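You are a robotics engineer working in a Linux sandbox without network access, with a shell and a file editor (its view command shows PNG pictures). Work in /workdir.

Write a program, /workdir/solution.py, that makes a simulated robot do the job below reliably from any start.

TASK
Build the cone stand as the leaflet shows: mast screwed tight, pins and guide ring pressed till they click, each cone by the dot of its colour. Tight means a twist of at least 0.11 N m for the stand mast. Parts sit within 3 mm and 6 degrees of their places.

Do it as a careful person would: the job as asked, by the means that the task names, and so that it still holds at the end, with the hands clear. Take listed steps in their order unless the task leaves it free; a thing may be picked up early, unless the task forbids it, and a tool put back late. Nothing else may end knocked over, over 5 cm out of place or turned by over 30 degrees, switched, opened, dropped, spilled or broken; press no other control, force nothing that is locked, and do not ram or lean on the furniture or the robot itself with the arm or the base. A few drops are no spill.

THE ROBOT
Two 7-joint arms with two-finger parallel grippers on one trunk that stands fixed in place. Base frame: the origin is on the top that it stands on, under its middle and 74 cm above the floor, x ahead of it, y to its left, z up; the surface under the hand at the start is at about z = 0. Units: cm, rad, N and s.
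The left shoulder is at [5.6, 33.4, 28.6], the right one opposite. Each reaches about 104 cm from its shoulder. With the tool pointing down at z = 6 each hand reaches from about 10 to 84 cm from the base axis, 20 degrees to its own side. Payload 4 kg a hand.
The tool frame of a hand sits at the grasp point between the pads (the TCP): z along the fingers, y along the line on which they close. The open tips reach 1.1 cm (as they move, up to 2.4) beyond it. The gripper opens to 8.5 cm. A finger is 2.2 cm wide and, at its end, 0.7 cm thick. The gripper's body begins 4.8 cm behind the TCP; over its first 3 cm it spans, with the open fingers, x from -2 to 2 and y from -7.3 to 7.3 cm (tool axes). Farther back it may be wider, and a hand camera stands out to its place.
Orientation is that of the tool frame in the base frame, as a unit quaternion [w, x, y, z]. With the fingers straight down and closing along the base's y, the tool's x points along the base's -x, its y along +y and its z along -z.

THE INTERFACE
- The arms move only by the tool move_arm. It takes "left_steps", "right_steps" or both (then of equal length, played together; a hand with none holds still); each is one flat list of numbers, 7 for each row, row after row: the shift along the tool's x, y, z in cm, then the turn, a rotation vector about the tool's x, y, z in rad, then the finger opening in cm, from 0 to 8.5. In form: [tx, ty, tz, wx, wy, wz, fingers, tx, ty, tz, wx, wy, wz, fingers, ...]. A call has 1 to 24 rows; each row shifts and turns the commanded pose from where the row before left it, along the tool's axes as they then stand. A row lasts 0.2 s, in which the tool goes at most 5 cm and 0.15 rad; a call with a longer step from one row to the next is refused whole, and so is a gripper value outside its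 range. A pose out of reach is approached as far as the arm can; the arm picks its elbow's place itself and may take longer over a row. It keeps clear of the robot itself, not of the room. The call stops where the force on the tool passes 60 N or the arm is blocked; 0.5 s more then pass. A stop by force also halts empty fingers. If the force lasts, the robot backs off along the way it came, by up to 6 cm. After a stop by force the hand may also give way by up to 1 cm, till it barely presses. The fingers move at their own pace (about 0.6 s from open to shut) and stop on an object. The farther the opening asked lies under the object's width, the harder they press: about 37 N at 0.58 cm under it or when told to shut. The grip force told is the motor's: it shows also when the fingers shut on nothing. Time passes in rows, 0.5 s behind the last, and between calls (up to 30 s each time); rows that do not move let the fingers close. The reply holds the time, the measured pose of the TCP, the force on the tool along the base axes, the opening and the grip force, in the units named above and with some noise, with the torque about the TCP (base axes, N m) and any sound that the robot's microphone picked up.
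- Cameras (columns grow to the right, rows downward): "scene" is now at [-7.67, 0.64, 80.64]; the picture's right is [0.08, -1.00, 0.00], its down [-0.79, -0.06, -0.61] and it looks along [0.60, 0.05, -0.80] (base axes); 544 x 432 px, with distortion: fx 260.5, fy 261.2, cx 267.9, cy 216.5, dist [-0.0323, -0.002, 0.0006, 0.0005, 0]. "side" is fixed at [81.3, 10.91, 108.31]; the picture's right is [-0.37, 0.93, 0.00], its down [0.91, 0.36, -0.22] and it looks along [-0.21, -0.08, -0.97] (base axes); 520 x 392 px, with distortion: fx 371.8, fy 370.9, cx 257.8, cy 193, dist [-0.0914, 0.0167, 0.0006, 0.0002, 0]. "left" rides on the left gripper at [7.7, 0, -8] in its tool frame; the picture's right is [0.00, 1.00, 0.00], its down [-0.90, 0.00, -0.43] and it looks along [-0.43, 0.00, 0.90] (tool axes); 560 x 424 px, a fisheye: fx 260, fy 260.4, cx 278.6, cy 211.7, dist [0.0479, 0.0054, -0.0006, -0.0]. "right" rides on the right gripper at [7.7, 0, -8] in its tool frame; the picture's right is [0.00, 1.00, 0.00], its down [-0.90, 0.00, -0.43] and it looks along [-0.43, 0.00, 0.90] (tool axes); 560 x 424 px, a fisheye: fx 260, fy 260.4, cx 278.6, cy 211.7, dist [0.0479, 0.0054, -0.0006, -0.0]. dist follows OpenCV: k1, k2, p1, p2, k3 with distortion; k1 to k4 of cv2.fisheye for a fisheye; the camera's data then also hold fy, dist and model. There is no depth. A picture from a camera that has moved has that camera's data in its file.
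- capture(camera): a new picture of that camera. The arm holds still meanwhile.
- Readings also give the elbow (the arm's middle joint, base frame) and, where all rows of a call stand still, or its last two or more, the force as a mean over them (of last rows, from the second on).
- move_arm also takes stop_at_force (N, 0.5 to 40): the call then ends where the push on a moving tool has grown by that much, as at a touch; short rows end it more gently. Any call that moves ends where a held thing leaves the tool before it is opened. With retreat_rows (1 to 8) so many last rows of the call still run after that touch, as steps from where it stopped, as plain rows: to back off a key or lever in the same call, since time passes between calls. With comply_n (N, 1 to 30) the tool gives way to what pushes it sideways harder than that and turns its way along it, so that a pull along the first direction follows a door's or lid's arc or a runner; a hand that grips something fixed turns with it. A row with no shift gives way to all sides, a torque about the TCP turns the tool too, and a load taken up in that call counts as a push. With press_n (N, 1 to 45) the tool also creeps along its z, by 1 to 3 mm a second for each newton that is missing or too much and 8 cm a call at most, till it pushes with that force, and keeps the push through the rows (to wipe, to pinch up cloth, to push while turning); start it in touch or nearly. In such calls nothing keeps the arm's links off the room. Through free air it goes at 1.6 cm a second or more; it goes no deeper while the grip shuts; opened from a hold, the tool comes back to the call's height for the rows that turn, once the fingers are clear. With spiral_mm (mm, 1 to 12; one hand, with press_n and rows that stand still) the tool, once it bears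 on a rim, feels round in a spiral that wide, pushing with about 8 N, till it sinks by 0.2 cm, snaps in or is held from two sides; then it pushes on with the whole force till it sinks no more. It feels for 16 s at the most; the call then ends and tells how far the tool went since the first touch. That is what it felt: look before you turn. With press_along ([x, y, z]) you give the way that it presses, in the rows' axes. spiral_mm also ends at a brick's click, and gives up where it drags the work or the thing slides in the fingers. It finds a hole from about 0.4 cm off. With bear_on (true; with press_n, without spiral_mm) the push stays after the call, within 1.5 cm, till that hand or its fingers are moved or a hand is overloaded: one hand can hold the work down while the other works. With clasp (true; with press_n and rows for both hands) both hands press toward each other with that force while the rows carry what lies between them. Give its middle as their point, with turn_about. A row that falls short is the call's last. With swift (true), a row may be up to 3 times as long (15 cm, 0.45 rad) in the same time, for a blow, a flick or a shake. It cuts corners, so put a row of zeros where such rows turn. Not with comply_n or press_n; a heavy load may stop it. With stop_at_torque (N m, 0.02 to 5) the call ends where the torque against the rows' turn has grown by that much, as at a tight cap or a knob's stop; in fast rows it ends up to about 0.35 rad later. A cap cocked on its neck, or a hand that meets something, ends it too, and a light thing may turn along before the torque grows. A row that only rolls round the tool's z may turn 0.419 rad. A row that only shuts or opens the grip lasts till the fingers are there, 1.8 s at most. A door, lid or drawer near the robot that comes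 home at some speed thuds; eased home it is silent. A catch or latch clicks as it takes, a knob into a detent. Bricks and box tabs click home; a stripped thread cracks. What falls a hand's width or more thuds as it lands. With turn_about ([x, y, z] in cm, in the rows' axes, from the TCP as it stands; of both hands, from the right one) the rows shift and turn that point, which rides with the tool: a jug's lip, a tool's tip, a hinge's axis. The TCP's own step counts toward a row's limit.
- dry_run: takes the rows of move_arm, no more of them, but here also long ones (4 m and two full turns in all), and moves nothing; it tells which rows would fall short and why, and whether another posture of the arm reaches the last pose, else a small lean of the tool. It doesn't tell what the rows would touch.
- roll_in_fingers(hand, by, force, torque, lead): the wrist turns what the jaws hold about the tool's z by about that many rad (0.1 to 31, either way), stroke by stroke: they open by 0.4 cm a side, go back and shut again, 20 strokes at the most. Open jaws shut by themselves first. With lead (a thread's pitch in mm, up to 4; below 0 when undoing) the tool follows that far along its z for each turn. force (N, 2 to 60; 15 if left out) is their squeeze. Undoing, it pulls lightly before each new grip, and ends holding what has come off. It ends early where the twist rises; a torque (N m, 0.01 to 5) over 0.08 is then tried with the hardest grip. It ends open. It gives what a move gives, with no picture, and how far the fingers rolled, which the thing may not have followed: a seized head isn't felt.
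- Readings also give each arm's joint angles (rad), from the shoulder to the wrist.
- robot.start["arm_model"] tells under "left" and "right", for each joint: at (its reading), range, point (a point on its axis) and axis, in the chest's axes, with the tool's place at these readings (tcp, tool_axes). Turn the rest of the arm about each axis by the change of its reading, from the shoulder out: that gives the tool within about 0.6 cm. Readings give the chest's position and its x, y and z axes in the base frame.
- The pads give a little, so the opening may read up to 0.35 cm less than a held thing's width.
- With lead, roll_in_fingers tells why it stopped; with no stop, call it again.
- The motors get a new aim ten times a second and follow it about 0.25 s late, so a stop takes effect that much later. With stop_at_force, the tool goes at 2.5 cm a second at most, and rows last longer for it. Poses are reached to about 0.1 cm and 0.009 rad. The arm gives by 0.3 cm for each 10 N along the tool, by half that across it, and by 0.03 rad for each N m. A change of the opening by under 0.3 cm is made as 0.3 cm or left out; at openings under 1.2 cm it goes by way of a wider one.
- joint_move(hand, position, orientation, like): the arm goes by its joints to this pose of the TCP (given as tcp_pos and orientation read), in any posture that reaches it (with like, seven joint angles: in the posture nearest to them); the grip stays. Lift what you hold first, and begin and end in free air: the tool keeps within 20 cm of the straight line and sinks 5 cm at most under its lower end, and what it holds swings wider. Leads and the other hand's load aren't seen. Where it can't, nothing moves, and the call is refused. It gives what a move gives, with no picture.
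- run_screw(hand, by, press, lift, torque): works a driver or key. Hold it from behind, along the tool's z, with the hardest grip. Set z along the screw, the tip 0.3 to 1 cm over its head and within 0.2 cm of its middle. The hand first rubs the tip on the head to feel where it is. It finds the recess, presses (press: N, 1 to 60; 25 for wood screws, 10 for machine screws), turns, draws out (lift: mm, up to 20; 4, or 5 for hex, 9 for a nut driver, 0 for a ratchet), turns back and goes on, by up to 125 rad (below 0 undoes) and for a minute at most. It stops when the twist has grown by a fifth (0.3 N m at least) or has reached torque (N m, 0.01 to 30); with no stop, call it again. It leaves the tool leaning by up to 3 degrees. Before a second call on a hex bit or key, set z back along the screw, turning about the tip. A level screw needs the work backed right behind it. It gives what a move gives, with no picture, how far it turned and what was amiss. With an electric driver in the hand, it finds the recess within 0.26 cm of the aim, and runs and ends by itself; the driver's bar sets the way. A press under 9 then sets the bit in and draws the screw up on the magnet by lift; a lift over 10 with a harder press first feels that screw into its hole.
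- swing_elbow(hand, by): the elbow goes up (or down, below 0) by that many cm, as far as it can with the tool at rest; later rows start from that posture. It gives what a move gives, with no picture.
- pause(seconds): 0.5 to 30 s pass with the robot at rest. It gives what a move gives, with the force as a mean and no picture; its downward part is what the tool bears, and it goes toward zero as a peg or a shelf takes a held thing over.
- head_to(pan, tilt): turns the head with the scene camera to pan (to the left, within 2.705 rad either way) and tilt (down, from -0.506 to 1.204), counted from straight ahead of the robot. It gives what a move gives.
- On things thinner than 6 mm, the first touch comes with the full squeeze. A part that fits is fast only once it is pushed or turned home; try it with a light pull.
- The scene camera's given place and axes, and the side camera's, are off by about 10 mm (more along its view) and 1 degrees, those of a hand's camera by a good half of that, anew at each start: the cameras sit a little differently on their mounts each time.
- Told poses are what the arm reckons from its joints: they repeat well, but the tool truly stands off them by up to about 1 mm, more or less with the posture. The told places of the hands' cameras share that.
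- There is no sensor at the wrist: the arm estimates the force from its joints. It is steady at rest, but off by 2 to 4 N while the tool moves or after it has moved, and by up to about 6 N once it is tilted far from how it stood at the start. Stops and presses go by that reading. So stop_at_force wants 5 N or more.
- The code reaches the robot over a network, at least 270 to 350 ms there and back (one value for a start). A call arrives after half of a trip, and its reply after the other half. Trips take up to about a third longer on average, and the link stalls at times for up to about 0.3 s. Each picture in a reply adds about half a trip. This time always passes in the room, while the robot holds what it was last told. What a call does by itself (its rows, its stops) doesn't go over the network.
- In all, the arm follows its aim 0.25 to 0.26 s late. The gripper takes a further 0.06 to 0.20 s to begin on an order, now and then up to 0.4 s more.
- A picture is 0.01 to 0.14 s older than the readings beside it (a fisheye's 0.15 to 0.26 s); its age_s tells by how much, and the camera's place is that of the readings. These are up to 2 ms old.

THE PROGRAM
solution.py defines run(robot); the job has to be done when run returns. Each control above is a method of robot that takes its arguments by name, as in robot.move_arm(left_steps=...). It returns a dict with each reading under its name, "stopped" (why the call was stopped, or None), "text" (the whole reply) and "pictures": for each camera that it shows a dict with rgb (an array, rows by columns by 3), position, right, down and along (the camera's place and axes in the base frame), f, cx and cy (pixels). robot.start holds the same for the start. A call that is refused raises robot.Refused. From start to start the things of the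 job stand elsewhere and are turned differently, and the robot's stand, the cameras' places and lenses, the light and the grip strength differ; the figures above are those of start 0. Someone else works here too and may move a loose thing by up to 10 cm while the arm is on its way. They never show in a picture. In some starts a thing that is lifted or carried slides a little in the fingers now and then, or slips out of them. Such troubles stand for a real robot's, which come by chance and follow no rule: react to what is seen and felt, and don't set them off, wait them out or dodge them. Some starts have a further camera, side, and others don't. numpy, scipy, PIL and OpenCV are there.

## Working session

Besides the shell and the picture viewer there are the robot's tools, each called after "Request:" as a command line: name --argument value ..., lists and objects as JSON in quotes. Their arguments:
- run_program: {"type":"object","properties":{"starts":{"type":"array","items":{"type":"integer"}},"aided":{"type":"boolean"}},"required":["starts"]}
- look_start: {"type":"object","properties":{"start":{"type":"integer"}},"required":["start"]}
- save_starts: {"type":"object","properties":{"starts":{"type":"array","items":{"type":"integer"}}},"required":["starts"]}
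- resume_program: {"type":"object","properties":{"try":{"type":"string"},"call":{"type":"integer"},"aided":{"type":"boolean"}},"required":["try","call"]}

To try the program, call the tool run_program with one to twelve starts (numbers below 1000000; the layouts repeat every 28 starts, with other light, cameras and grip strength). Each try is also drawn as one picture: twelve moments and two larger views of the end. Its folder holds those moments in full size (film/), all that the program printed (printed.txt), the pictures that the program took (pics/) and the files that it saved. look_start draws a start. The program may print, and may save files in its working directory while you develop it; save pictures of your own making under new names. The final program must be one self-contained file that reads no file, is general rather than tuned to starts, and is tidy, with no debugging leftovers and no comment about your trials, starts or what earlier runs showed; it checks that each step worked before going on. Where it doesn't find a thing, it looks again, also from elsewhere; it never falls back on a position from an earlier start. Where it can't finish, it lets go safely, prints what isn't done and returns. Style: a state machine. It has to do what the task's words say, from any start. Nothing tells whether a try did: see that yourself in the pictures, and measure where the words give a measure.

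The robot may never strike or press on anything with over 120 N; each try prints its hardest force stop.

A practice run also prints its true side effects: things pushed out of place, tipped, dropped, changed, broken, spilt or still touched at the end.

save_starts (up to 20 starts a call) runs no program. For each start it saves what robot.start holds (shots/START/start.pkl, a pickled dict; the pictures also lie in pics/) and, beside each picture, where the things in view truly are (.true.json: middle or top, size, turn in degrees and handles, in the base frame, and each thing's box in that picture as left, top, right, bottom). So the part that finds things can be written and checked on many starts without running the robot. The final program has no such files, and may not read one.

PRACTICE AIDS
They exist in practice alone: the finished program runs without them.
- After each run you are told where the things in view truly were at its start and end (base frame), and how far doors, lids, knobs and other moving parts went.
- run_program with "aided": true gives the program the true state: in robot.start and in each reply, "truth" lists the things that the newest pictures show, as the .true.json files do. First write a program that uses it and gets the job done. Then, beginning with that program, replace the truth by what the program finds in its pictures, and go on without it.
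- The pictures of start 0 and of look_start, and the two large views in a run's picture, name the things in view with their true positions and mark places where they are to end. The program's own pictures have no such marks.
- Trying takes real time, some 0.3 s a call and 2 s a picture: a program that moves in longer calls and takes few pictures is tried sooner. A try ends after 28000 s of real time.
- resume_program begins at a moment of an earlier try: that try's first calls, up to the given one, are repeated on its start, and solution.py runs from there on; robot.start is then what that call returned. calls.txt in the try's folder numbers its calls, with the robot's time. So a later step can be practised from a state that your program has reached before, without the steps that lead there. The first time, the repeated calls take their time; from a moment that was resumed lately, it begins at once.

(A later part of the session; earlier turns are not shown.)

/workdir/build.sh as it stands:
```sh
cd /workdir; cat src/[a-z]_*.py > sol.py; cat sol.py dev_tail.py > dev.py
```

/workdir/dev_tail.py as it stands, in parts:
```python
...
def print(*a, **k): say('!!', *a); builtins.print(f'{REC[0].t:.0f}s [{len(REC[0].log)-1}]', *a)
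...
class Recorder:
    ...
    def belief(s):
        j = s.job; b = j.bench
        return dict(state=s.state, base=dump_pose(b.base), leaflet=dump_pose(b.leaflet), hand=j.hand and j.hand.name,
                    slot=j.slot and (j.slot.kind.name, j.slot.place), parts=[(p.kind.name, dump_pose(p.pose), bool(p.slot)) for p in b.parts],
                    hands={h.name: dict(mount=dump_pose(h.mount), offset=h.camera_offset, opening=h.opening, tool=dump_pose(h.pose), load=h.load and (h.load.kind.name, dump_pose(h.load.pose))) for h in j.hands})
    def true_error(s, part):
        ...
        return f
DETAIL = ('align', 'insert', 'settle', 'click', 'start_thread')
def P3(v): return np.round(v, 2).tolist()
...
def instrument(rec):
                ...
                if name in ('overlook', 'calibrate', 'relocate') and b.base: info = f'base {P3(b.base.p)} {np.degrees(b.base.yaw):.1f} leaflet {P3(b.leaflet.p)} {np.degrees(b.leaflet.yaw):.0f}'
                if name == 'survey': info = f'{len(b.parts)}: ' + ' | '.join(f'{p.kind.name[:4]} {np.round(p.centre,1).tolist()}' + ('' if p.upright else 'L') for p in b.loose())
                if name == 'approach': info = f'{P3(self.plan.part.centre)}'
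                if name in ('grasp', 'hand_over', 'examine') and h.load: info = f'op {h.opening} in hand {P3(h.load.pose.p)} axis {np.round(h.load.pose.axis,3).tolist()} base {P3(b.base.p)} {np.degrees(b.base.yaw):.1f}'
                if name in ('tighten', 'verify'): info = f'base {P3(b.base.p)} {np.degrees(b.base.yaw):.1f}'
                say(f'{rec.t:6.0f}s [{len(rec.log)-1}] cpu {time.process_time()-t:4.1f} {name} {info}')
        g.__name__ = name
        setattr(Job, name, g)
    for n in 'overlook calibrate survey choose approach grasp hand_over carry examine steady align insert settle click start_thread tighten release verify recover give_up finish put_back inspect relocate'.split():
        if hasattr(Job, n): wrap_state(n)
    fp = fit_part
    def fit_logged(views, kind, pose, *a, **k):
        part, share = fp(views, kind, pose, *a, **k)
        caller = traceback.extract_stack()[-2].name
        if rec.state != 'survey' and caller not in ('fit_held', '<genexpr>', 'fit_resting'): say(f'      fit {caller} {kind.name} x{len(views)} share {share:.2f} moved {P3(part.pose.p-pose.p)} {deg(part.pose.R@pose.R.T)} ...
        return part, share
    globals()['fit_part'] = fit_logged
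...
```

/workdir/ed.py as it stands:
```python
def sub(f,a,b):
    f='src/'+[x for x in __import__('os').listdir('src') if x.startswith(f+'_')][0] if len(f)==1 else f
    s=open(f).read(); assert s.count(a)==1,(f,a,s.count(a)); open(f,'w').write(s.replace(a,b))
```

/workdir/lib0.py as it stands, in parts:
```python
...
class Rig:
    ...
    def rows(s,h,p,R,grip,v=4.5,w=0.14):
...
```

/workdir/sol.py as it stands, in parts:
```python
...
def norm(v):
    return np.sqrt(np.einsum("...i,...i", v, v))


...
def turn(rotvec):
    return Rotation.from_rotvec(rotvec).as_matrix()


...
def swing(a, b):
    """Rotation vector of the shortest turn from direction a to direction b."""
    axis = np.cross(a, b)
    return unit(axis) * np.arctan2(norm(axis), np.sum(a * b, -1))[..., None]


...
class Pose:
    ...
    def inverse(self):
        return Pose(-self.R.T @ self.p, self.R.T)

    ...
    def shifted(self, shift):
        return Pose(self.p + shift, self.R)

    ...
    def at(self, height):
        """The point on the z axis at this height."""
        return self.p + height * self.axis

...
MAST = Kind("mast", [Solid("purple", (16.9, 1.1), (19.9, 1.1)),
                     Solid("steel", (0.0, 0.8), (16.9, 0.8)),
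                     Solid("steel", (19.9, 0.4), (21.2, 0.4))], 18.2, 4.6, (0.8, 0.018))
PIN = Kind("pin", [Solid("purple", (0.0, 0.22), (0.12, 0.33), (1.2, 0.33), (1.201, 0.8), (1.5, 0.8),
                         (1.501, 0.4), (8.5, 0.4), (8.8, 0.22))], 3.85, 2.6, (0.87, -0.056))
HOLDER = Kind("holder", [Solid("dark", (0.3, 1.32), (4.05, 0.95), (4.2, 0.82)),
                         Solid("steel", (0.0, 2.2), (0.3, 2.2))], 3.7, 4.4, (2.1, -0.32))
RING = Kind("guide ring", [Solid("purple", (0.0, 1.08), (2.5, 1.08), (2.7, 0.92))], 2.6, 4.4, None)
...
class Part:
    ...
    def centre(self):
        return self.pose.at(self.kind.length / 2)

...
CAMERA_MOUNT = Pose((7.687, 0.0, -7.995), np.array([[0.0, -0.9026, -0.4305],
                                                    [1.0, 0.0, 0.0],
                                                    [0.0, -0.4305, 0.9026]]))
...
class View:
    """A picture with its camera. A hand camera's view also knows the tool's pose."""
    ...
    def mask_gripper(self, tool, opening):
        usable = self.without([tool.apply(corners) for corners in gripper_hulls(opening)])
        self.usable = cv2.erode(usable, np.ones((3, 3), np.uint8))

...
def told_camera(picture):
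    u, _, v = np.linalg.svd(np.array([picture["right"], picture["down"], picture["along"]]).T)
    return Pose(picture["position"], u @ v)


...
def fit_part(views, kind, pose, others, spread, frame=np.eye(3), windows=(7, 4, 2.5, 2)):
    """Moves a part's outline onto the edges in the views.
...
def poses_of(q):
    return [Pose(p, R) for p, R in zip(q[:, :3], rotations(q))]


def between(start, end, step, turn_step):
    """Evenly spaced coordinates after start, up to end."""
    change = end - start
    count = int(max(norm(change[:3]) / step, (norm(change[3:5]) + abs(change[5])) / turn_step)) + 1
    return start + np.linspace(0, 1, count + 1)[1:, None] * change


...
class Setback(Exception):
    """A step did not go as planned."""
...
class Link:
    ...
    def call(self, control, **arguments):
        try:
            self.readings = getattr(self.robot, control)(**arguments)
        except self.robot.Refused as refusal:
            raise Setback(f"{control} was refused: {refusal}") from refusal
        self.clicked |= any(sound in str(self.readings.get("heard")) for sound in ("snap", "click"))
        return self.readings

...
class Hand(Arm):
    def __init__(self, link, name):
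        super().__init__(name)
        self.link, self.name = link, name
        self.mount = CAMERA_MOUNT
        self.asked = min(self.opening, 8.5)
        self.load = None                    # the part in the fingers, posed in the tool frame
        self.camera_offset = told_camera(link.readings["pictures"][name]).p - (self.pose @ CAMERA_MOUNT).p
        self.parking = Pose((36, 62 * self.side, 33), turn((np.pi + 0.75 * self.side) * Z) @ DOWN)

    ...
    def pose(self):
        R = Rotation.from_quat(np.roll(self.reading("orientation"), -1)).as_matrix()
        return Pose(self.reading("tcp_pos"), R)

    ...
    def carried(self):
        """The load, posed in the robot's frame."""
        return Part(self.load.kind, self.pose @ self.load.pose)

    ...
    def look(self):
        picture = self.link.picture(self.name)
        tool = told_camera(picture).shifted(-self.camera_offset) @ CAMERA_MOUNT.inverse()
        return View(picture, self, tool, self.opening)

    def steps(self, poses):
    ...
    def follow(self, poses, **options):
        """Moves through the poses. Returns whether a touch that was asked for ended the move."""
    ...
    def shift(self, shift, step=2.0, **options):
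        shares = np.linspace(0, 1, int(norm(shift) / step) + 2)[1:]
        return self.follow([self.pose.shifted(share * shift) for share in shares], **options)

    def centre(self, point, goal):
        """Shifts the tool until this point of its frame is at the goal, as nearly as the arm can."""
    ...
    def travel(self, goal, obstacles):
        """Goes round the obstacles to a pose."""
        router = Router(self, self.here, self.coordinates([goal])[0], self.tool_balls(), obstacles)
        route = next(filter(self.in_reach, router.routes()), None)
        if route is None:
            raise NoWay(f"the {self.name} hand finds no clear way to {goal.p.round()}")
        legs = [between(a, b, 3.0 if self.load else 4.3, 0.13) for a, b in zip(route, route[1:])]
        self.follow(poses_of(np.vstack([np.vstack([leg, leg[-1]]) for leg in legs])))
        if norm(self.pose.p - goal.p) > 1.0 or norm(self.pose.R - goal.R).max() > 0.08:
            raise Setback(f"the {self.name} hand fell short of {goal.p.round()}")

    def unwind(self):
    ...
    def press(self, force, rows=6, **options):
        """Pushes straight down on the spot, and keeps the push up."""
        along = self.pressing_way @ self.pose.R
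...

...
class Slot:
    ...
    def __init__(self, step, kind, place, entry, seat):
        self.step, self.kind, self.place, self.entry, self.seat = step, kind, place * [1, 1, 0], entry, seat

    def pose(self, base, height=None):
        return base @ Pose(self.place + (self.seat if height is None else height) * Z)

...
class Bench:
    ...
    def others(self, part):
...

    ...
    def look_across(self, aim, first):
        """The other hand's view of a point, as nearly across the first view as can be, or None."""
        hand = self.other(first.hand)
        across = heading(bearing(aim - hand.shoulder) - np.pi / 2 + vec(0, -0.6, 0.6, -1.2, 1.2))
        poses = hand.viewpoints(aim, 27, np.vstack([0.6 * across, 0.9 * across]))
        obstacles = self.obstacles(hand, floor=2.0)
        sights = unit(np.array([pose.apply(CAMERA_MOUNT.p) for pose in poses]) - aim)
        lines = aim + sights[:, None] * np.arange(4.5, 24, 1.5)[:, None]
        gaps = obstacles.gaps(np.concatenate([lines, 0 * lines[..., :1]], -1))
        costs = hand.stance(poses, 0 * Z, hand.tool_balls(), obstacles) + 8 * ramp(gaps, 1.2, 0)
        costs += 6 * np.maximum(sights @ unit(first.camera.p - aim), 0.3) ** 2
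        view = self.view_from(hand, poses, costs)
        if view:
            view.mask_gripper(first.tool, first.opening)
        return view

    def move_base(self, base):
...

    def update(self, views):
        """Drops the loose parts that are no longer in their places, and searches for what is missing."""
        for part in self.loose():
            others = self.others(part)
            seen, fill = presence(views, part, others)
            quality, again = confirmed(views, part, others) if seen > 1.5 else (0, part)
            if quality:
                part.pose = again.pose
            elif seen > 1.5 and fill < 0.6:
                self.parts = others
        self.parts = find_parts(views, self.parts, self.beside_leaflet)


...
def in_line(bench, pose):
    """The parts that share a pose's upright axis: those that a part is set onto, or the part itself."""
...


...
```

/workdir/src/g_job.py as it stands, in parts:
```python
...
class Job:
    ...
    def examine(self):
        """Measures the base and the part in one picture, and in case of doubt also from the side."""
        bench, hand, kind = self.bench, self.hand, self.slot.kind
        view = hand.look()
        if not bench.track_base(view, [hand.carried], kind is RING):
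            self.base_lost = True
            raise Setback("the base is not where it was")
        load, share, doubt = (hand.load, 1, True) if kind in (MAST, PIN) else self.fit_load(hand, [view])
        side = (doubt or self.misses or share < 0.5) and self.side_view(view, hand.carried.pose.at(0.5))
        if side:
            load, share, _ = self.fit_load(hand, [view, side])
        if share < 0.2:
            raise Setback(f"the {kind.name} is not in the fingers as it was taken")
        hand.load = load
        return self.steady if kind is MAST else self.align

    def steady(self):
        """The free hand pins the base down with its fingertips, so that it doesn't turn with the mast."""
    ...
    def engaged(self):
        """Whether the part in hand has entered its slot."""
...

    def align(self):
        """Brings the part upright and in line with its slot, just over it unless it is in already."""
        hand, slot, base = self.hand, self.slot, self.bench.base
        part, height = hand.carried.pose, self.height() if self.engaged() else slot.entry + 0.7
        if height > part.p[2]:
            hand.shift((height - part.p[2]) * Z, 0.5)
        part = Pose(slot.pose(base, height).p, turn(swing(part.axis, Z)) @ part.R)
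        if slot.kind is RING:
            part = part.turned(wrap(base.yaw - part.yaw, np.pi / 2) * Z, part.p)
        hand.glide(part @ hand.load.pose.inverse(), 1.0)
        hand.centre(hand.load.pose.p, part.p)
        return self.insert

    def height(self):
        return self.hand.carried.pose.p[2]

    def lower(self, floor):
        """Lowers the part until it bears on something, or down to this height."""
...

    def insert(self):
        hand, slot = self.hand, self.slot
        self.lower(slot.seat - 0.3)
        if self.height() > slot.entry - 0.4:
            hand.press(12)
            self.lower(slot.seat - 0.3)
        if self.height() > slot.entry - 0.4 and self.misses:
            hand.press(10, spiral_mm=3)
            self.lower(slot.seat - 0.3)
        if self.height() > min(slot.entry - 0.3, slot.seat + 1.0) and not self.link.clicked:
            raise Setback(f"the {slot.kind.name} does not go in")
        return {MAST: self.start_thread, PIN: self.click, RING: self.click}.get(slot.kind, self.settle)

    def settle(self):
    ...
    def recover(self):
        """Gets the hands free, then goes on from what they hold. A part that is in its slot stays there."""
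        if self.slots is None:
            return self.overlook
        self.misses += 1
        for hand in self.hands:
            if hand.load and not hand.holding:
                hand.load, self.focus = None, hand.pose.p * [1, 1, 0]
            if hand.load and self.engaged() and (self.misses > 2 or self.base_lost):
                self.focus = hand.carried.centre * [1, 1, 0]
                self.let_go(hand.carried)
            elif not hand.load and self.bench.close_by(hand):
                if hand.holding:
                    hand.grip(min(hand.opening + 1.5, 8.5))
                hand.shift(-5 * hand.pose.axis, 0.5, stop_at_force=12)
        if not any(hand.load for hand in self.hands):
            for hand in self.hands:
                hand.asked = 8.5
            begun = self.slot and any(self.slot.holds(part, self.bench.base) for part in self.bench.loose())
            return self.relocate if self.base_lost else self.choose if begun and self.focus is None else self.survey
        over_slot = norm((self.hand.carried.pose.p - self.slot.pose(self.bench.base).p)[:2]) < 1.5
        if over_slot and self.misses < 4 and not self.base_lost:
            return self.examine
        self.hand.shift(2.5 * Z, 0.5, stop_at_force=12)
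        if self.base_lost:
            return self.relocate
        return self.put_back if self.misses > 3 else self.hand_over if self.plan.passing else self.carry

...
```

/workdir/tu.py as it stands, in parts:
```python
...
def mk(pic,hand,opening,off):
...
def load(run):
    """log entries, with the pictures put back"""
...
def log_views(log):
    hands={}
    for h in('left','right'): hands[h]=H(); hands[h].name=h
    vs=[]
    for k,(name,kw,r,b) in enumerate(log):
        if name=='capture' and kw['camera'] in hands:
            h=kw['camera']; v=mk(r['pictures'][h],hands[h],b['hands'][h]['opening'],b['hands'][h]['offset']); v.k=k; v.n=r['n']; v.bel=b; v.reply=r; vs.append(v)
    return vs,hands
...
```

```bash
cd /workdir; export OMP_NUM_THREADS=1 OPENBLAS_NUM_THREADS=1; cat > t29.py <<'E'
import sys,re,glob,collections
for pat in sys.argv[1:]:
  for f in sorted(glob.glob(f'runs/{pat}/dev.txt')):
    kind=None; rows=[]; out=collections.defaultdict(list)
    for l in open(f):
        m=re.search(r'choose (.*?) at',l)
        if m: kind=m.group(1).split()[-1]
        if re.search(r'cpu .* align',l): rows=[]
        m=re.search(r"\[\d+\]\s+(\{.*\})\s*(touch)?.* at \[.*?,.*?, (.*?)\]",l)
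        if m: rows.append(('p' if 'press' in m.group(1) else '')+m.group(3)+('' if m.group(2) or 'press' in m.group(1) else '~'))
        if re.search(r'cpu .* insert',l): out[kind].append('>'.join(rows))
    print(f.split('/')[1],' '.join(f'{k}: '+' '.join(v) for k,v in out.items() if k in('holder','cone','mast','ring')))
E
python t29.py '019*' '017*'; cat mock.py | head -60
```

```text
019_start45 mast: 2.85 holder: 2.43~>2.09~ 2.42~>2.04 2.42~>1.95~ 2.07~>1.93~ cone: 2.36~>2.36~ 2.39~>2.37~ 2.43~>2.43 2.38~>2.36~ ring: 22.29
019_start60 mast: 2.85 holder: 2.44~>2.06~ 2.41~>2.07 2.45~>2.09~ 2.41~>2.1~ cone: 2.44~>2.44~ 2.46~>2.46~ 2.45~>2.45~ 2.42~>2.4 ring: 22.29~
019_start62 mast: 2.9 holder: 2.36~>2.05~ 2.42~>2.0 2.34~>2.13 2.37~>2.11 cone: 2.46~>2.41~ 2.4~>2.39 2.47~>2.46~ 2.47~>2.41~ ring: 22.36
019_start63 mast: 2.87 holder: 2.48~>2.17 2.43~>2.15 2.4~>2.09~ 2.32~>2.08~ cone: 2.42~>2.42~ 2.49~>2.48~ 2.51~>2.47 2.39~>2.38~ ring: 22.34
019_start65 mast: 2.89 holder: 2.4~>2.12~ 2.4~>2.1~ 2.41~>2.06~ 2.43~>2.12 cone: 2.48~>2.45 2.46~>2.37~ 2.48~>2.44~ 2.46~>2.44 ring: 22.33
019_start66 mast: 2.97 holder: 9.39>9.4>p8.66>8.04 8.2 8.13 9.53>p9.27>9.34 9.33>9.33>p9.31>9.31>p9.24>9.2 9.17>p9.14>9.09>p2.03>2.03~ 9.37>p8.52>6.75~ 9.42>p9.28>6.7~
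019_start67 mast: 2.88 holder: 2.39~>2.1~ 2.45~>2.06~ 2.47~>2.12~ 2.32~>2.1~ cone: 2.38~>2.34~ 2.46~>2.39~ 2.39~>2.38~ 2.45~>2.44 ring: 22.32
019_start68 mast: 2.86 holder: 2.41~>2.15 2.36~>2.09~ 2.42~>2.25 2.48~>2.09 cone: 2.36~>2.36~ 2.5~>2.41~ 2.44~>2.44 2.42~>2.41 ring: 22.35
019_start69 mast: 2.94 holder: 2.4~>2.2 2.4~>2.15 2.44~>2.12~ 2.46~>2.18 cone: 2.54~>2.54 2.45~>2.44~ 2.49~>2.49 2.52~>2.51 ring: 22.35
019_start70 mast: 2.8 holder: 2.37~>2.03~ 2.48~>2.11 2.38~>2.06~ 2.37~>2.16 cone: 2.45~>2.42~ 2.46~>2.46 2.48~>2.44 2.41~>2.41~ ring: 22.35
017_start28 mast: 2.93 holder: 2.23~>1.8~ 2.39~>2.09~ 2.34~>2.08~ 2.14~>2.07~ cone: 2.42~>2.42~ 2.38~>2.38~ 2.42~>2.45~ 2.42~>2.42~ ring: 22.28
017_start45 mast: 2.83
017_start61 mast: 2.87 holder: 2.41~>2.1 2.39~>2.07~ 2.39~>2.0~ 2.37~>2.08~ cone: 2.52~>2.51 2.5~>2.45~ 2.43~>2.43 2.46~>2.45 ring: 22.3
"""kinematic mock with vision replaced by the truth: tests planning on the layouts"""
import sys, time, sol as S, numpy as np, tu
from sol import *
FB,FL=find_base,find_leaflet
class Refused(Exception): pass
class Mock:
    offline=True; Refused=Refused
    def __init__(s,d):
        s.start=d; s.state=dict(d); s.pose={h:Pose(d[h+'_tcp_pos'],tu.qR(d[h+'_orientation'])) for h in('left','right')}; s.t=0; s.job=None
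        s.tw={h:-Arm(h).side*d[h+'_joint angles'][6] for h in s.pose}; s.rows=0; s.calls=0
    def read(s,**extra):
        r=dict(s.state); r.update(stopped=None,text='',time_s=s.t)
        for h,p in s.pose.items():
            a=Arm(h); r[h+'_tcp_pos']=p.p.copy(); r[h+'_orientation']=np.roll(Rotation.from_matrix(p.R).as_quat(),1)
            r[h+'_joint angles']=[0,0.5]+[0]*4+[-a.side*s.tw[h]]; r[h+'_elbow']=a.elbow(p.at(-WRIST)[None],0.4)[0]
        r.update(extra); return r
    def move_arm(s,**kw):
        s.calls+=1
        for h in s.pose:
            for row in np.reshape(kw.get(h+'_steps',[]),(-1,7)):
                assert norm(row[:3])<=5 and (norm(row[3:6])<=0.15 or (norm(row[3:5])<1e-3 and abs(row[5])<.41)),row
                s.pose[h]=s.pose[h]@Pose(row[:3],turn(row[3:6])); s.t+=0.2; s.rows+=1
                a=Arm(h); s.tw[h]=a.twist(a.coordinates([s.pose[h]],s.tw[h]))[0]
                j=s.job; hand=[x for x in j.hands if x.name==h][0]
                s.state[h+'_opening']=row[6] if row[6]>0 else (0 if j.hand is not hand and hand.load is None and j.hand.load and j.hand is not j.plan.hand else 1.6 if j.slot.kind is MAST and j.plan.hand is hand else j.slot.kind.grip_width)
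        s.t+=0.8
        stop='as was asked' if kw.get('stop_at_force')==6 else None
        return s.read(stopped=stop,heard='snap' if kw.get('press_n',0)>20 else None)
    def dry_run(s,**kw): return {'text':'ok'}
    def head_to(s,**kw): return s.read()
    def roll_in_fingers(s,**kw): return s.read(**{'fingers rolled':1,'stopped':'torque'})
    def capture(s,camera): return {'pictures':{camera:s.start['pictures'][camera]}}
_la=Bench.look_across
def LA(self,aim,first):
    v=_la(self,aim,first); print('across',v and (round(float(np.degrees(np.arccos(unit(v.camera.p-aim)@unit(first.camera.p-aim))))),round(float(np.degrees(np.arccos(unit(v.camera.p-aim)[2])))))); return v
def go(n,verbose):
    d,V,th=tu.start(n); T=[t for t in th if 'base' in t['name']][0]
    base=level_pose([*T['centre'][:2],np.radians(T['yaw'])])
    names={k.name:k for k in KIT}
    parts=[Part(names[p.kind.name],Pose(p.pose.p,p.pose.R)) for p in tu.truth_parts(th)]
    v=V['scene']; b,_=FB(v,50*X,45); v.camera=v.camera.turned(swing(b.p-v.camera.p,base.p-v.camera.p),v.camera.p); leaf=FL(v,b)[0]; leaf=Pose(leaf.p,leaf.R)
    S.find_base=lambda v,*a:(base,1); S.find_leaflet=lambda v,b:(leaf,1); S.fit_base=lambda v,b,p,slack=0:(base,8)
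    S.sight_base=lambda v,b:(b,None); S.base_marks=lambda *a:(HOLES,None); S.fit_mount=lambda v,s,b:(CAMERA_MOUNT,b,[0]); S.dot_colours=lambda v,b:('blue','red','yellow','green')
    S.fit_part=lambda views,kind,pose,*a,**k:(Part(kind,pose),1); S.presence=lambda *a:(2,1)
    Bench.look_across=LA
    def update(self,views):
        if not self.parts: self.parts=parts
    Bench.update=update
    def look(self):
        class Vw: 
            hand=self; tool=self.pose; camera=self.pose@CAMERA_MOUNT; opening=self.opening
            def mask_gripper(s,*a): pass
            def remount(s,m): pass
        return Vw()
    Hand.look=look
    m=Mock(d); job=Job(m); m.job=job
    t=time.time(); log=[]
    ch=Job.choose
    def choose(self):
        r=ch(self)
```

```bash
cd /workdir; cp -r src src_v3; python - <<'E'
from ed import sub
sub('e','''        self.camera_offset = told_camera(link.readings["pictures"][name]).p - (self.pose @ CAMERA_MOUNT).p
''','''        self.route = None                   # the last one travelled
''')
sub('e','''        picture = self.link.picture(self.name)
        tool = told_camera(picture).shifted(-self.camera_offset) @ CAMERA_MOUNT.inverse()
        return View(picture, self, tool, self.opening)
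''','''        """Takes a picture once the arm is at rest."""
        self.link.call("pause", seconds=0.5)
        picture = self.link.picture(self.name)
        tool = Pose(self.pose.p, told_camera(picture).R @ CAMERA_MOUNT.R.T)
        return View(picture, self, tool, self.opening)
''')
sub('e','''        legs = [between(a, b, 3.0 if self.load else 4.3, 0.13) for a, b in zip(route, route[1:])]
        self.follow(poses_of(np.vstack([np.vstack([leg, leg[-1]]) for leg in legs])))
        if norm(self.pose.p - goal.p) > 1.0 or norm(self.pose.R - goal.R).max() > 0.08:
            raise Setback(f"the {self.name} hand fell short of {goal.p.round()}")
''','''        self.drive(route)
        if norm(self.pose.p - goal.p) > 1.0 or norm(self.pose.R - goal.R).max() > 0.08:
            raise Setback(f"the {self.name} hand fell short of {goal.p.round()}")

    def drive(self, route):
        self.route = route
        legs = [between(a, b, 3.0 if self.load else 4.3, 0.13) for a, b in zip(route, route[1:])]
        self.follow(poses_of(np.vstack([np.vstack([leg, leg[-1]]) for leg in legs])))

    def go_back(self):
        self.drive(self.route[::-1])
''')
sub('f','''        if view:
            view.mask_gripper(first.tool, first.opening)
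''','''        if view:
            view.mask_gripper(first.tool, first.opening)
            hand.go_back()
''')
sub('f','''        self.step, self.kind, self.place, self.entry, self.seat = step, kind, place * [1, 1, 0], entry, seat
''','''        self.step, self.kind, self.place, self.entry, self.seat = step, kind, place * [1, 1, 0], entry, seat
        self.lean = 0 * Z                   # how far its mouth stands aside, as on a pin that leans
''')
sub('f','''    def update(self, views):''','''    def pin_lean(self, views, slot, covers):
        """How far the top of the pin under a slot stands aside, as far as the views show it."""
        pin = next(part for part in in_line(self, slot.pose(self.base)) if part.kind is PIN)
        fitted, share = fit_part(views, PIN, pin.pose, self.others(pin) + covers, [0.2, 0.2, 0.05, 0.05, 0.05, 1e-3])
        return (fitted.pose.at(PIN.length) - pin.pose.at(PIN.length)) * [1, 1, 0] * (share > 0.5)

    def update(self, views):''')
sub('g','''        hand.load = load
        return self.steady''','''        hand.load = load
        if side and self.misses and kind is HOLDER:
            self.slot.lean = bench.pin_lean([view, side], self.slot, [hand.carried])
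        return self.steady''')
sub('g','''        part, height = hand.carried.pose, self.height() if self.engaged() else slot.entry + 0.7
        if height > part.p[2]:
            hand.shift((height - part.p[2]) * Z, 0.5)
        part = Pose(slot.pose(base, height).p, turn(swing(part.axis, Z)) @ part.R)
''','''        part, place = hand.carried.pose, slot.pose(base, slot.entry + 0.7).p + slot.lean
        if self.engaged():
            place = slot.pose(base, self.height()).p
        if place[2] > part.p[2]:
            hand.shift((place[2] - part.p[2]) * Z, 0.5)
        part = Pose(place, turn(swing(part.axis, Z)) @ part.R)
''')
sub('g','''    def insert(self):
        hand, slot = self.hand, self.slot
        self.lower(slot.seat - 0.3)
        if self.height() > slot.entry - 0.4:
            hand.press(12)
            self.lower(slot.seat - 0.3)
        if self.height() > slot.entry - 0.4 and self.misses:
            hand.press(10, spiral_mm=3)
            self.lower(slot.seat - 0.3)
        if self.height() > min(slot.entry - 0.3, slot.seat + 1.0) and not self.link.clicked:
            raise Setback(f"the {slot.kind.name} does not go in")
        return {MAST: self.start_thread, PIN: self.click, RING: self.click}.get(slot.kind, self.settle)
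''','''    def enter(self):
        """Lowers the part slowly into the mouth of its slot. Only a part that is held firmly is pushed."""
        hand, slot = self.hand, self.slot
        hand.shift((slot.entry - 0.8 - self.height()) * Z, 0.12, stop_at_force=6)
        if self.height() > slot.entry - 0.45 and slot.kind is not HOLDER:
            hand.press(12)
        if self.height() > slot.entry - 0.45 and self.misses > (slot.kind is HOLDER):
            hand.press(9, spiral_mm=3)
        if self.height() > slot.entry - 0.35 and not self.link.clicked:
            raise Setback(f"the {slot.kind.name} does not go in")
        if slot.lean.any() and self.height() > slot.seat + 3:
            hand.shift(-slot.lean - 1.5 * Z, 0.12, stop_at_force=8)
        return self.insert

    def insert(self):
        slot = self.slot
        self.lower(slot.seat - 0.3)
        if self.height() > slot.seat + 1.0 and not self.link.clicked:
            raise Setback(f"the {slot.kind.name} does not go down to its seat")
        return {MAST: self.start_thread, PIN: self.click, RING: self.click}.get(slot.kind, self.settle)
''')
sub('g','''        hand.centre(hand.load.pose.p, part.p)
        return self.insert
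''','''        hand.centre(hand.load.pose.p, part.p)
        return self.insert if self.engaged() else self.enter
''')
sub('g','''            if hand.load and self.engaged() and (self.misses > 2 or self.base_lost):
''','''            if hand.load and self.engaged(2.0) and (self.misses > 2 or self.base_lost):
''')
E
grep -n "engaged" src/g_job.py
```

```text
269:    def engaged(self):
277:        if self.engaged():
286:        return self.insert if self.engaged() else self.enter
450:            if hand.load and self.engaged(2.0) and (self.misses > 2 or self.base_lost):
```

```bash
cd /workdir; python - <<'E'
from ed import sub
sub('g','''        """Lowers the part slowly into the mouth of its slot. Only a part that is held firmly is pushed."""
        hand, slot = self.hand, self.slot
        hand.shift((slot.entry - 0.8 - self.height()) * Z, 0.12, stop_at_force=6)
        if self.height() > slot.entry - 0.45 and slot.kind is not HOLDER:
            hand.press(12)
        if self.height() > slot.entry - 0.45 and self.misses > (slot.kind is HOLDER):
''','''        """Lowers the part slowly into the mouth of its slot. Tapered parts tip in the fingers if pushed."""
        hand, slot = self.hand, self.slot
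        firm = slot.kind in (MAST, PIN, RING)
        hand.shift((slot.entry - 0.8 - self.height()) * Z, 0.12, stop_at_force=6)
        if self.height() > slot.entry - 0.45 and firm:
            hand.press(12)
        if self.height() > slot.entry - 0.45 and self.misses >= (1 if firm else 2):
''')
sub('g','''            if hand.load and self.engaged(2.0) and (self.misses > 2 or self.base_lost):
''','''            stays = hand.load and self.engaged() and self.height() < self.slot.seat + 4
            if stays and (self.misses > 2 or self.base_lost):
''')
sub('dev_tail.py',"offset=h.camera_offset, ","")
sub('dev_tail.py',"DETAIL = ('align', 'insert',","DETAIL = ('align', 'enter', 'insert',")
sub('dev_tail.py',"align insert settle","align enter insert settle")
sub('tu.py',"""v=mk(r['pictures'][h],hands[h],b['hands'][h]['opening'],b['hands'][h]['offset']);""","""bh=b['hands'][h]; pic=r['pictures'][h]; v=mk(pic,hands[h],bh['opening'],bh['offset']) if 'offset' in bh else View(pic,hands[h],Pose(bh['tool'][0],told_camera(pic).R@CAMERA_MOUNT.R.T),bh['opening']);""")
E
sed -n 60,100p mock.py; sh build.sh; cp dev.py solution.py; python -c "import solution"
```

```text
        r=ch(self)
        if r==self.approach: log.append(f"{self.plan.part.kind.name[:2]}{self.hand.name[0].upper()}{np.degrees(np.pi-self.plan.grasp.tilt):.0f}:{self.plan.cost:.1f}")
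        return r
    Job.choose=choose; choose.__name__='choose'
    import io,contextlib
    buf=io.StringIO()
    with contextlib.redirect_stdout(sys.stderr if __import__("os").environ.get("V") else buf): job.run()
    Job.choose=ch
    print(n,len(parts),f'cpu {time.time()-t:.0f} t {m.t:.0f} calls {m.calls}',' '.join(log))
    for l in buf.getvalue().split('\n'):
        if l and 'from its place' not in l and 'built' not in l: print('    ',l)
_tr=Hand.travel
def tr(self,goal,obs):
    t=time.time()
    try: return _tr(self,goal,obs)
    finally:
        if time.time()-t>4:
            ends=np.array([self.here,self.coordinates([goal])[0]])
            sys.stderr.write(f'slow {time.time()-t:.1f} {self.name} {self.load and self.load.kind.name} {ends.round(2).tolist()} {obs.gaps(self.balls(ends,self.tool_balls())).round(1)} {self.strain(ends).round(2)}\n')
Hand.travel=tr
for n in (map(int,sys.argv[1:]) if sys.argv[1:] else range(28)): go(n,False)
```

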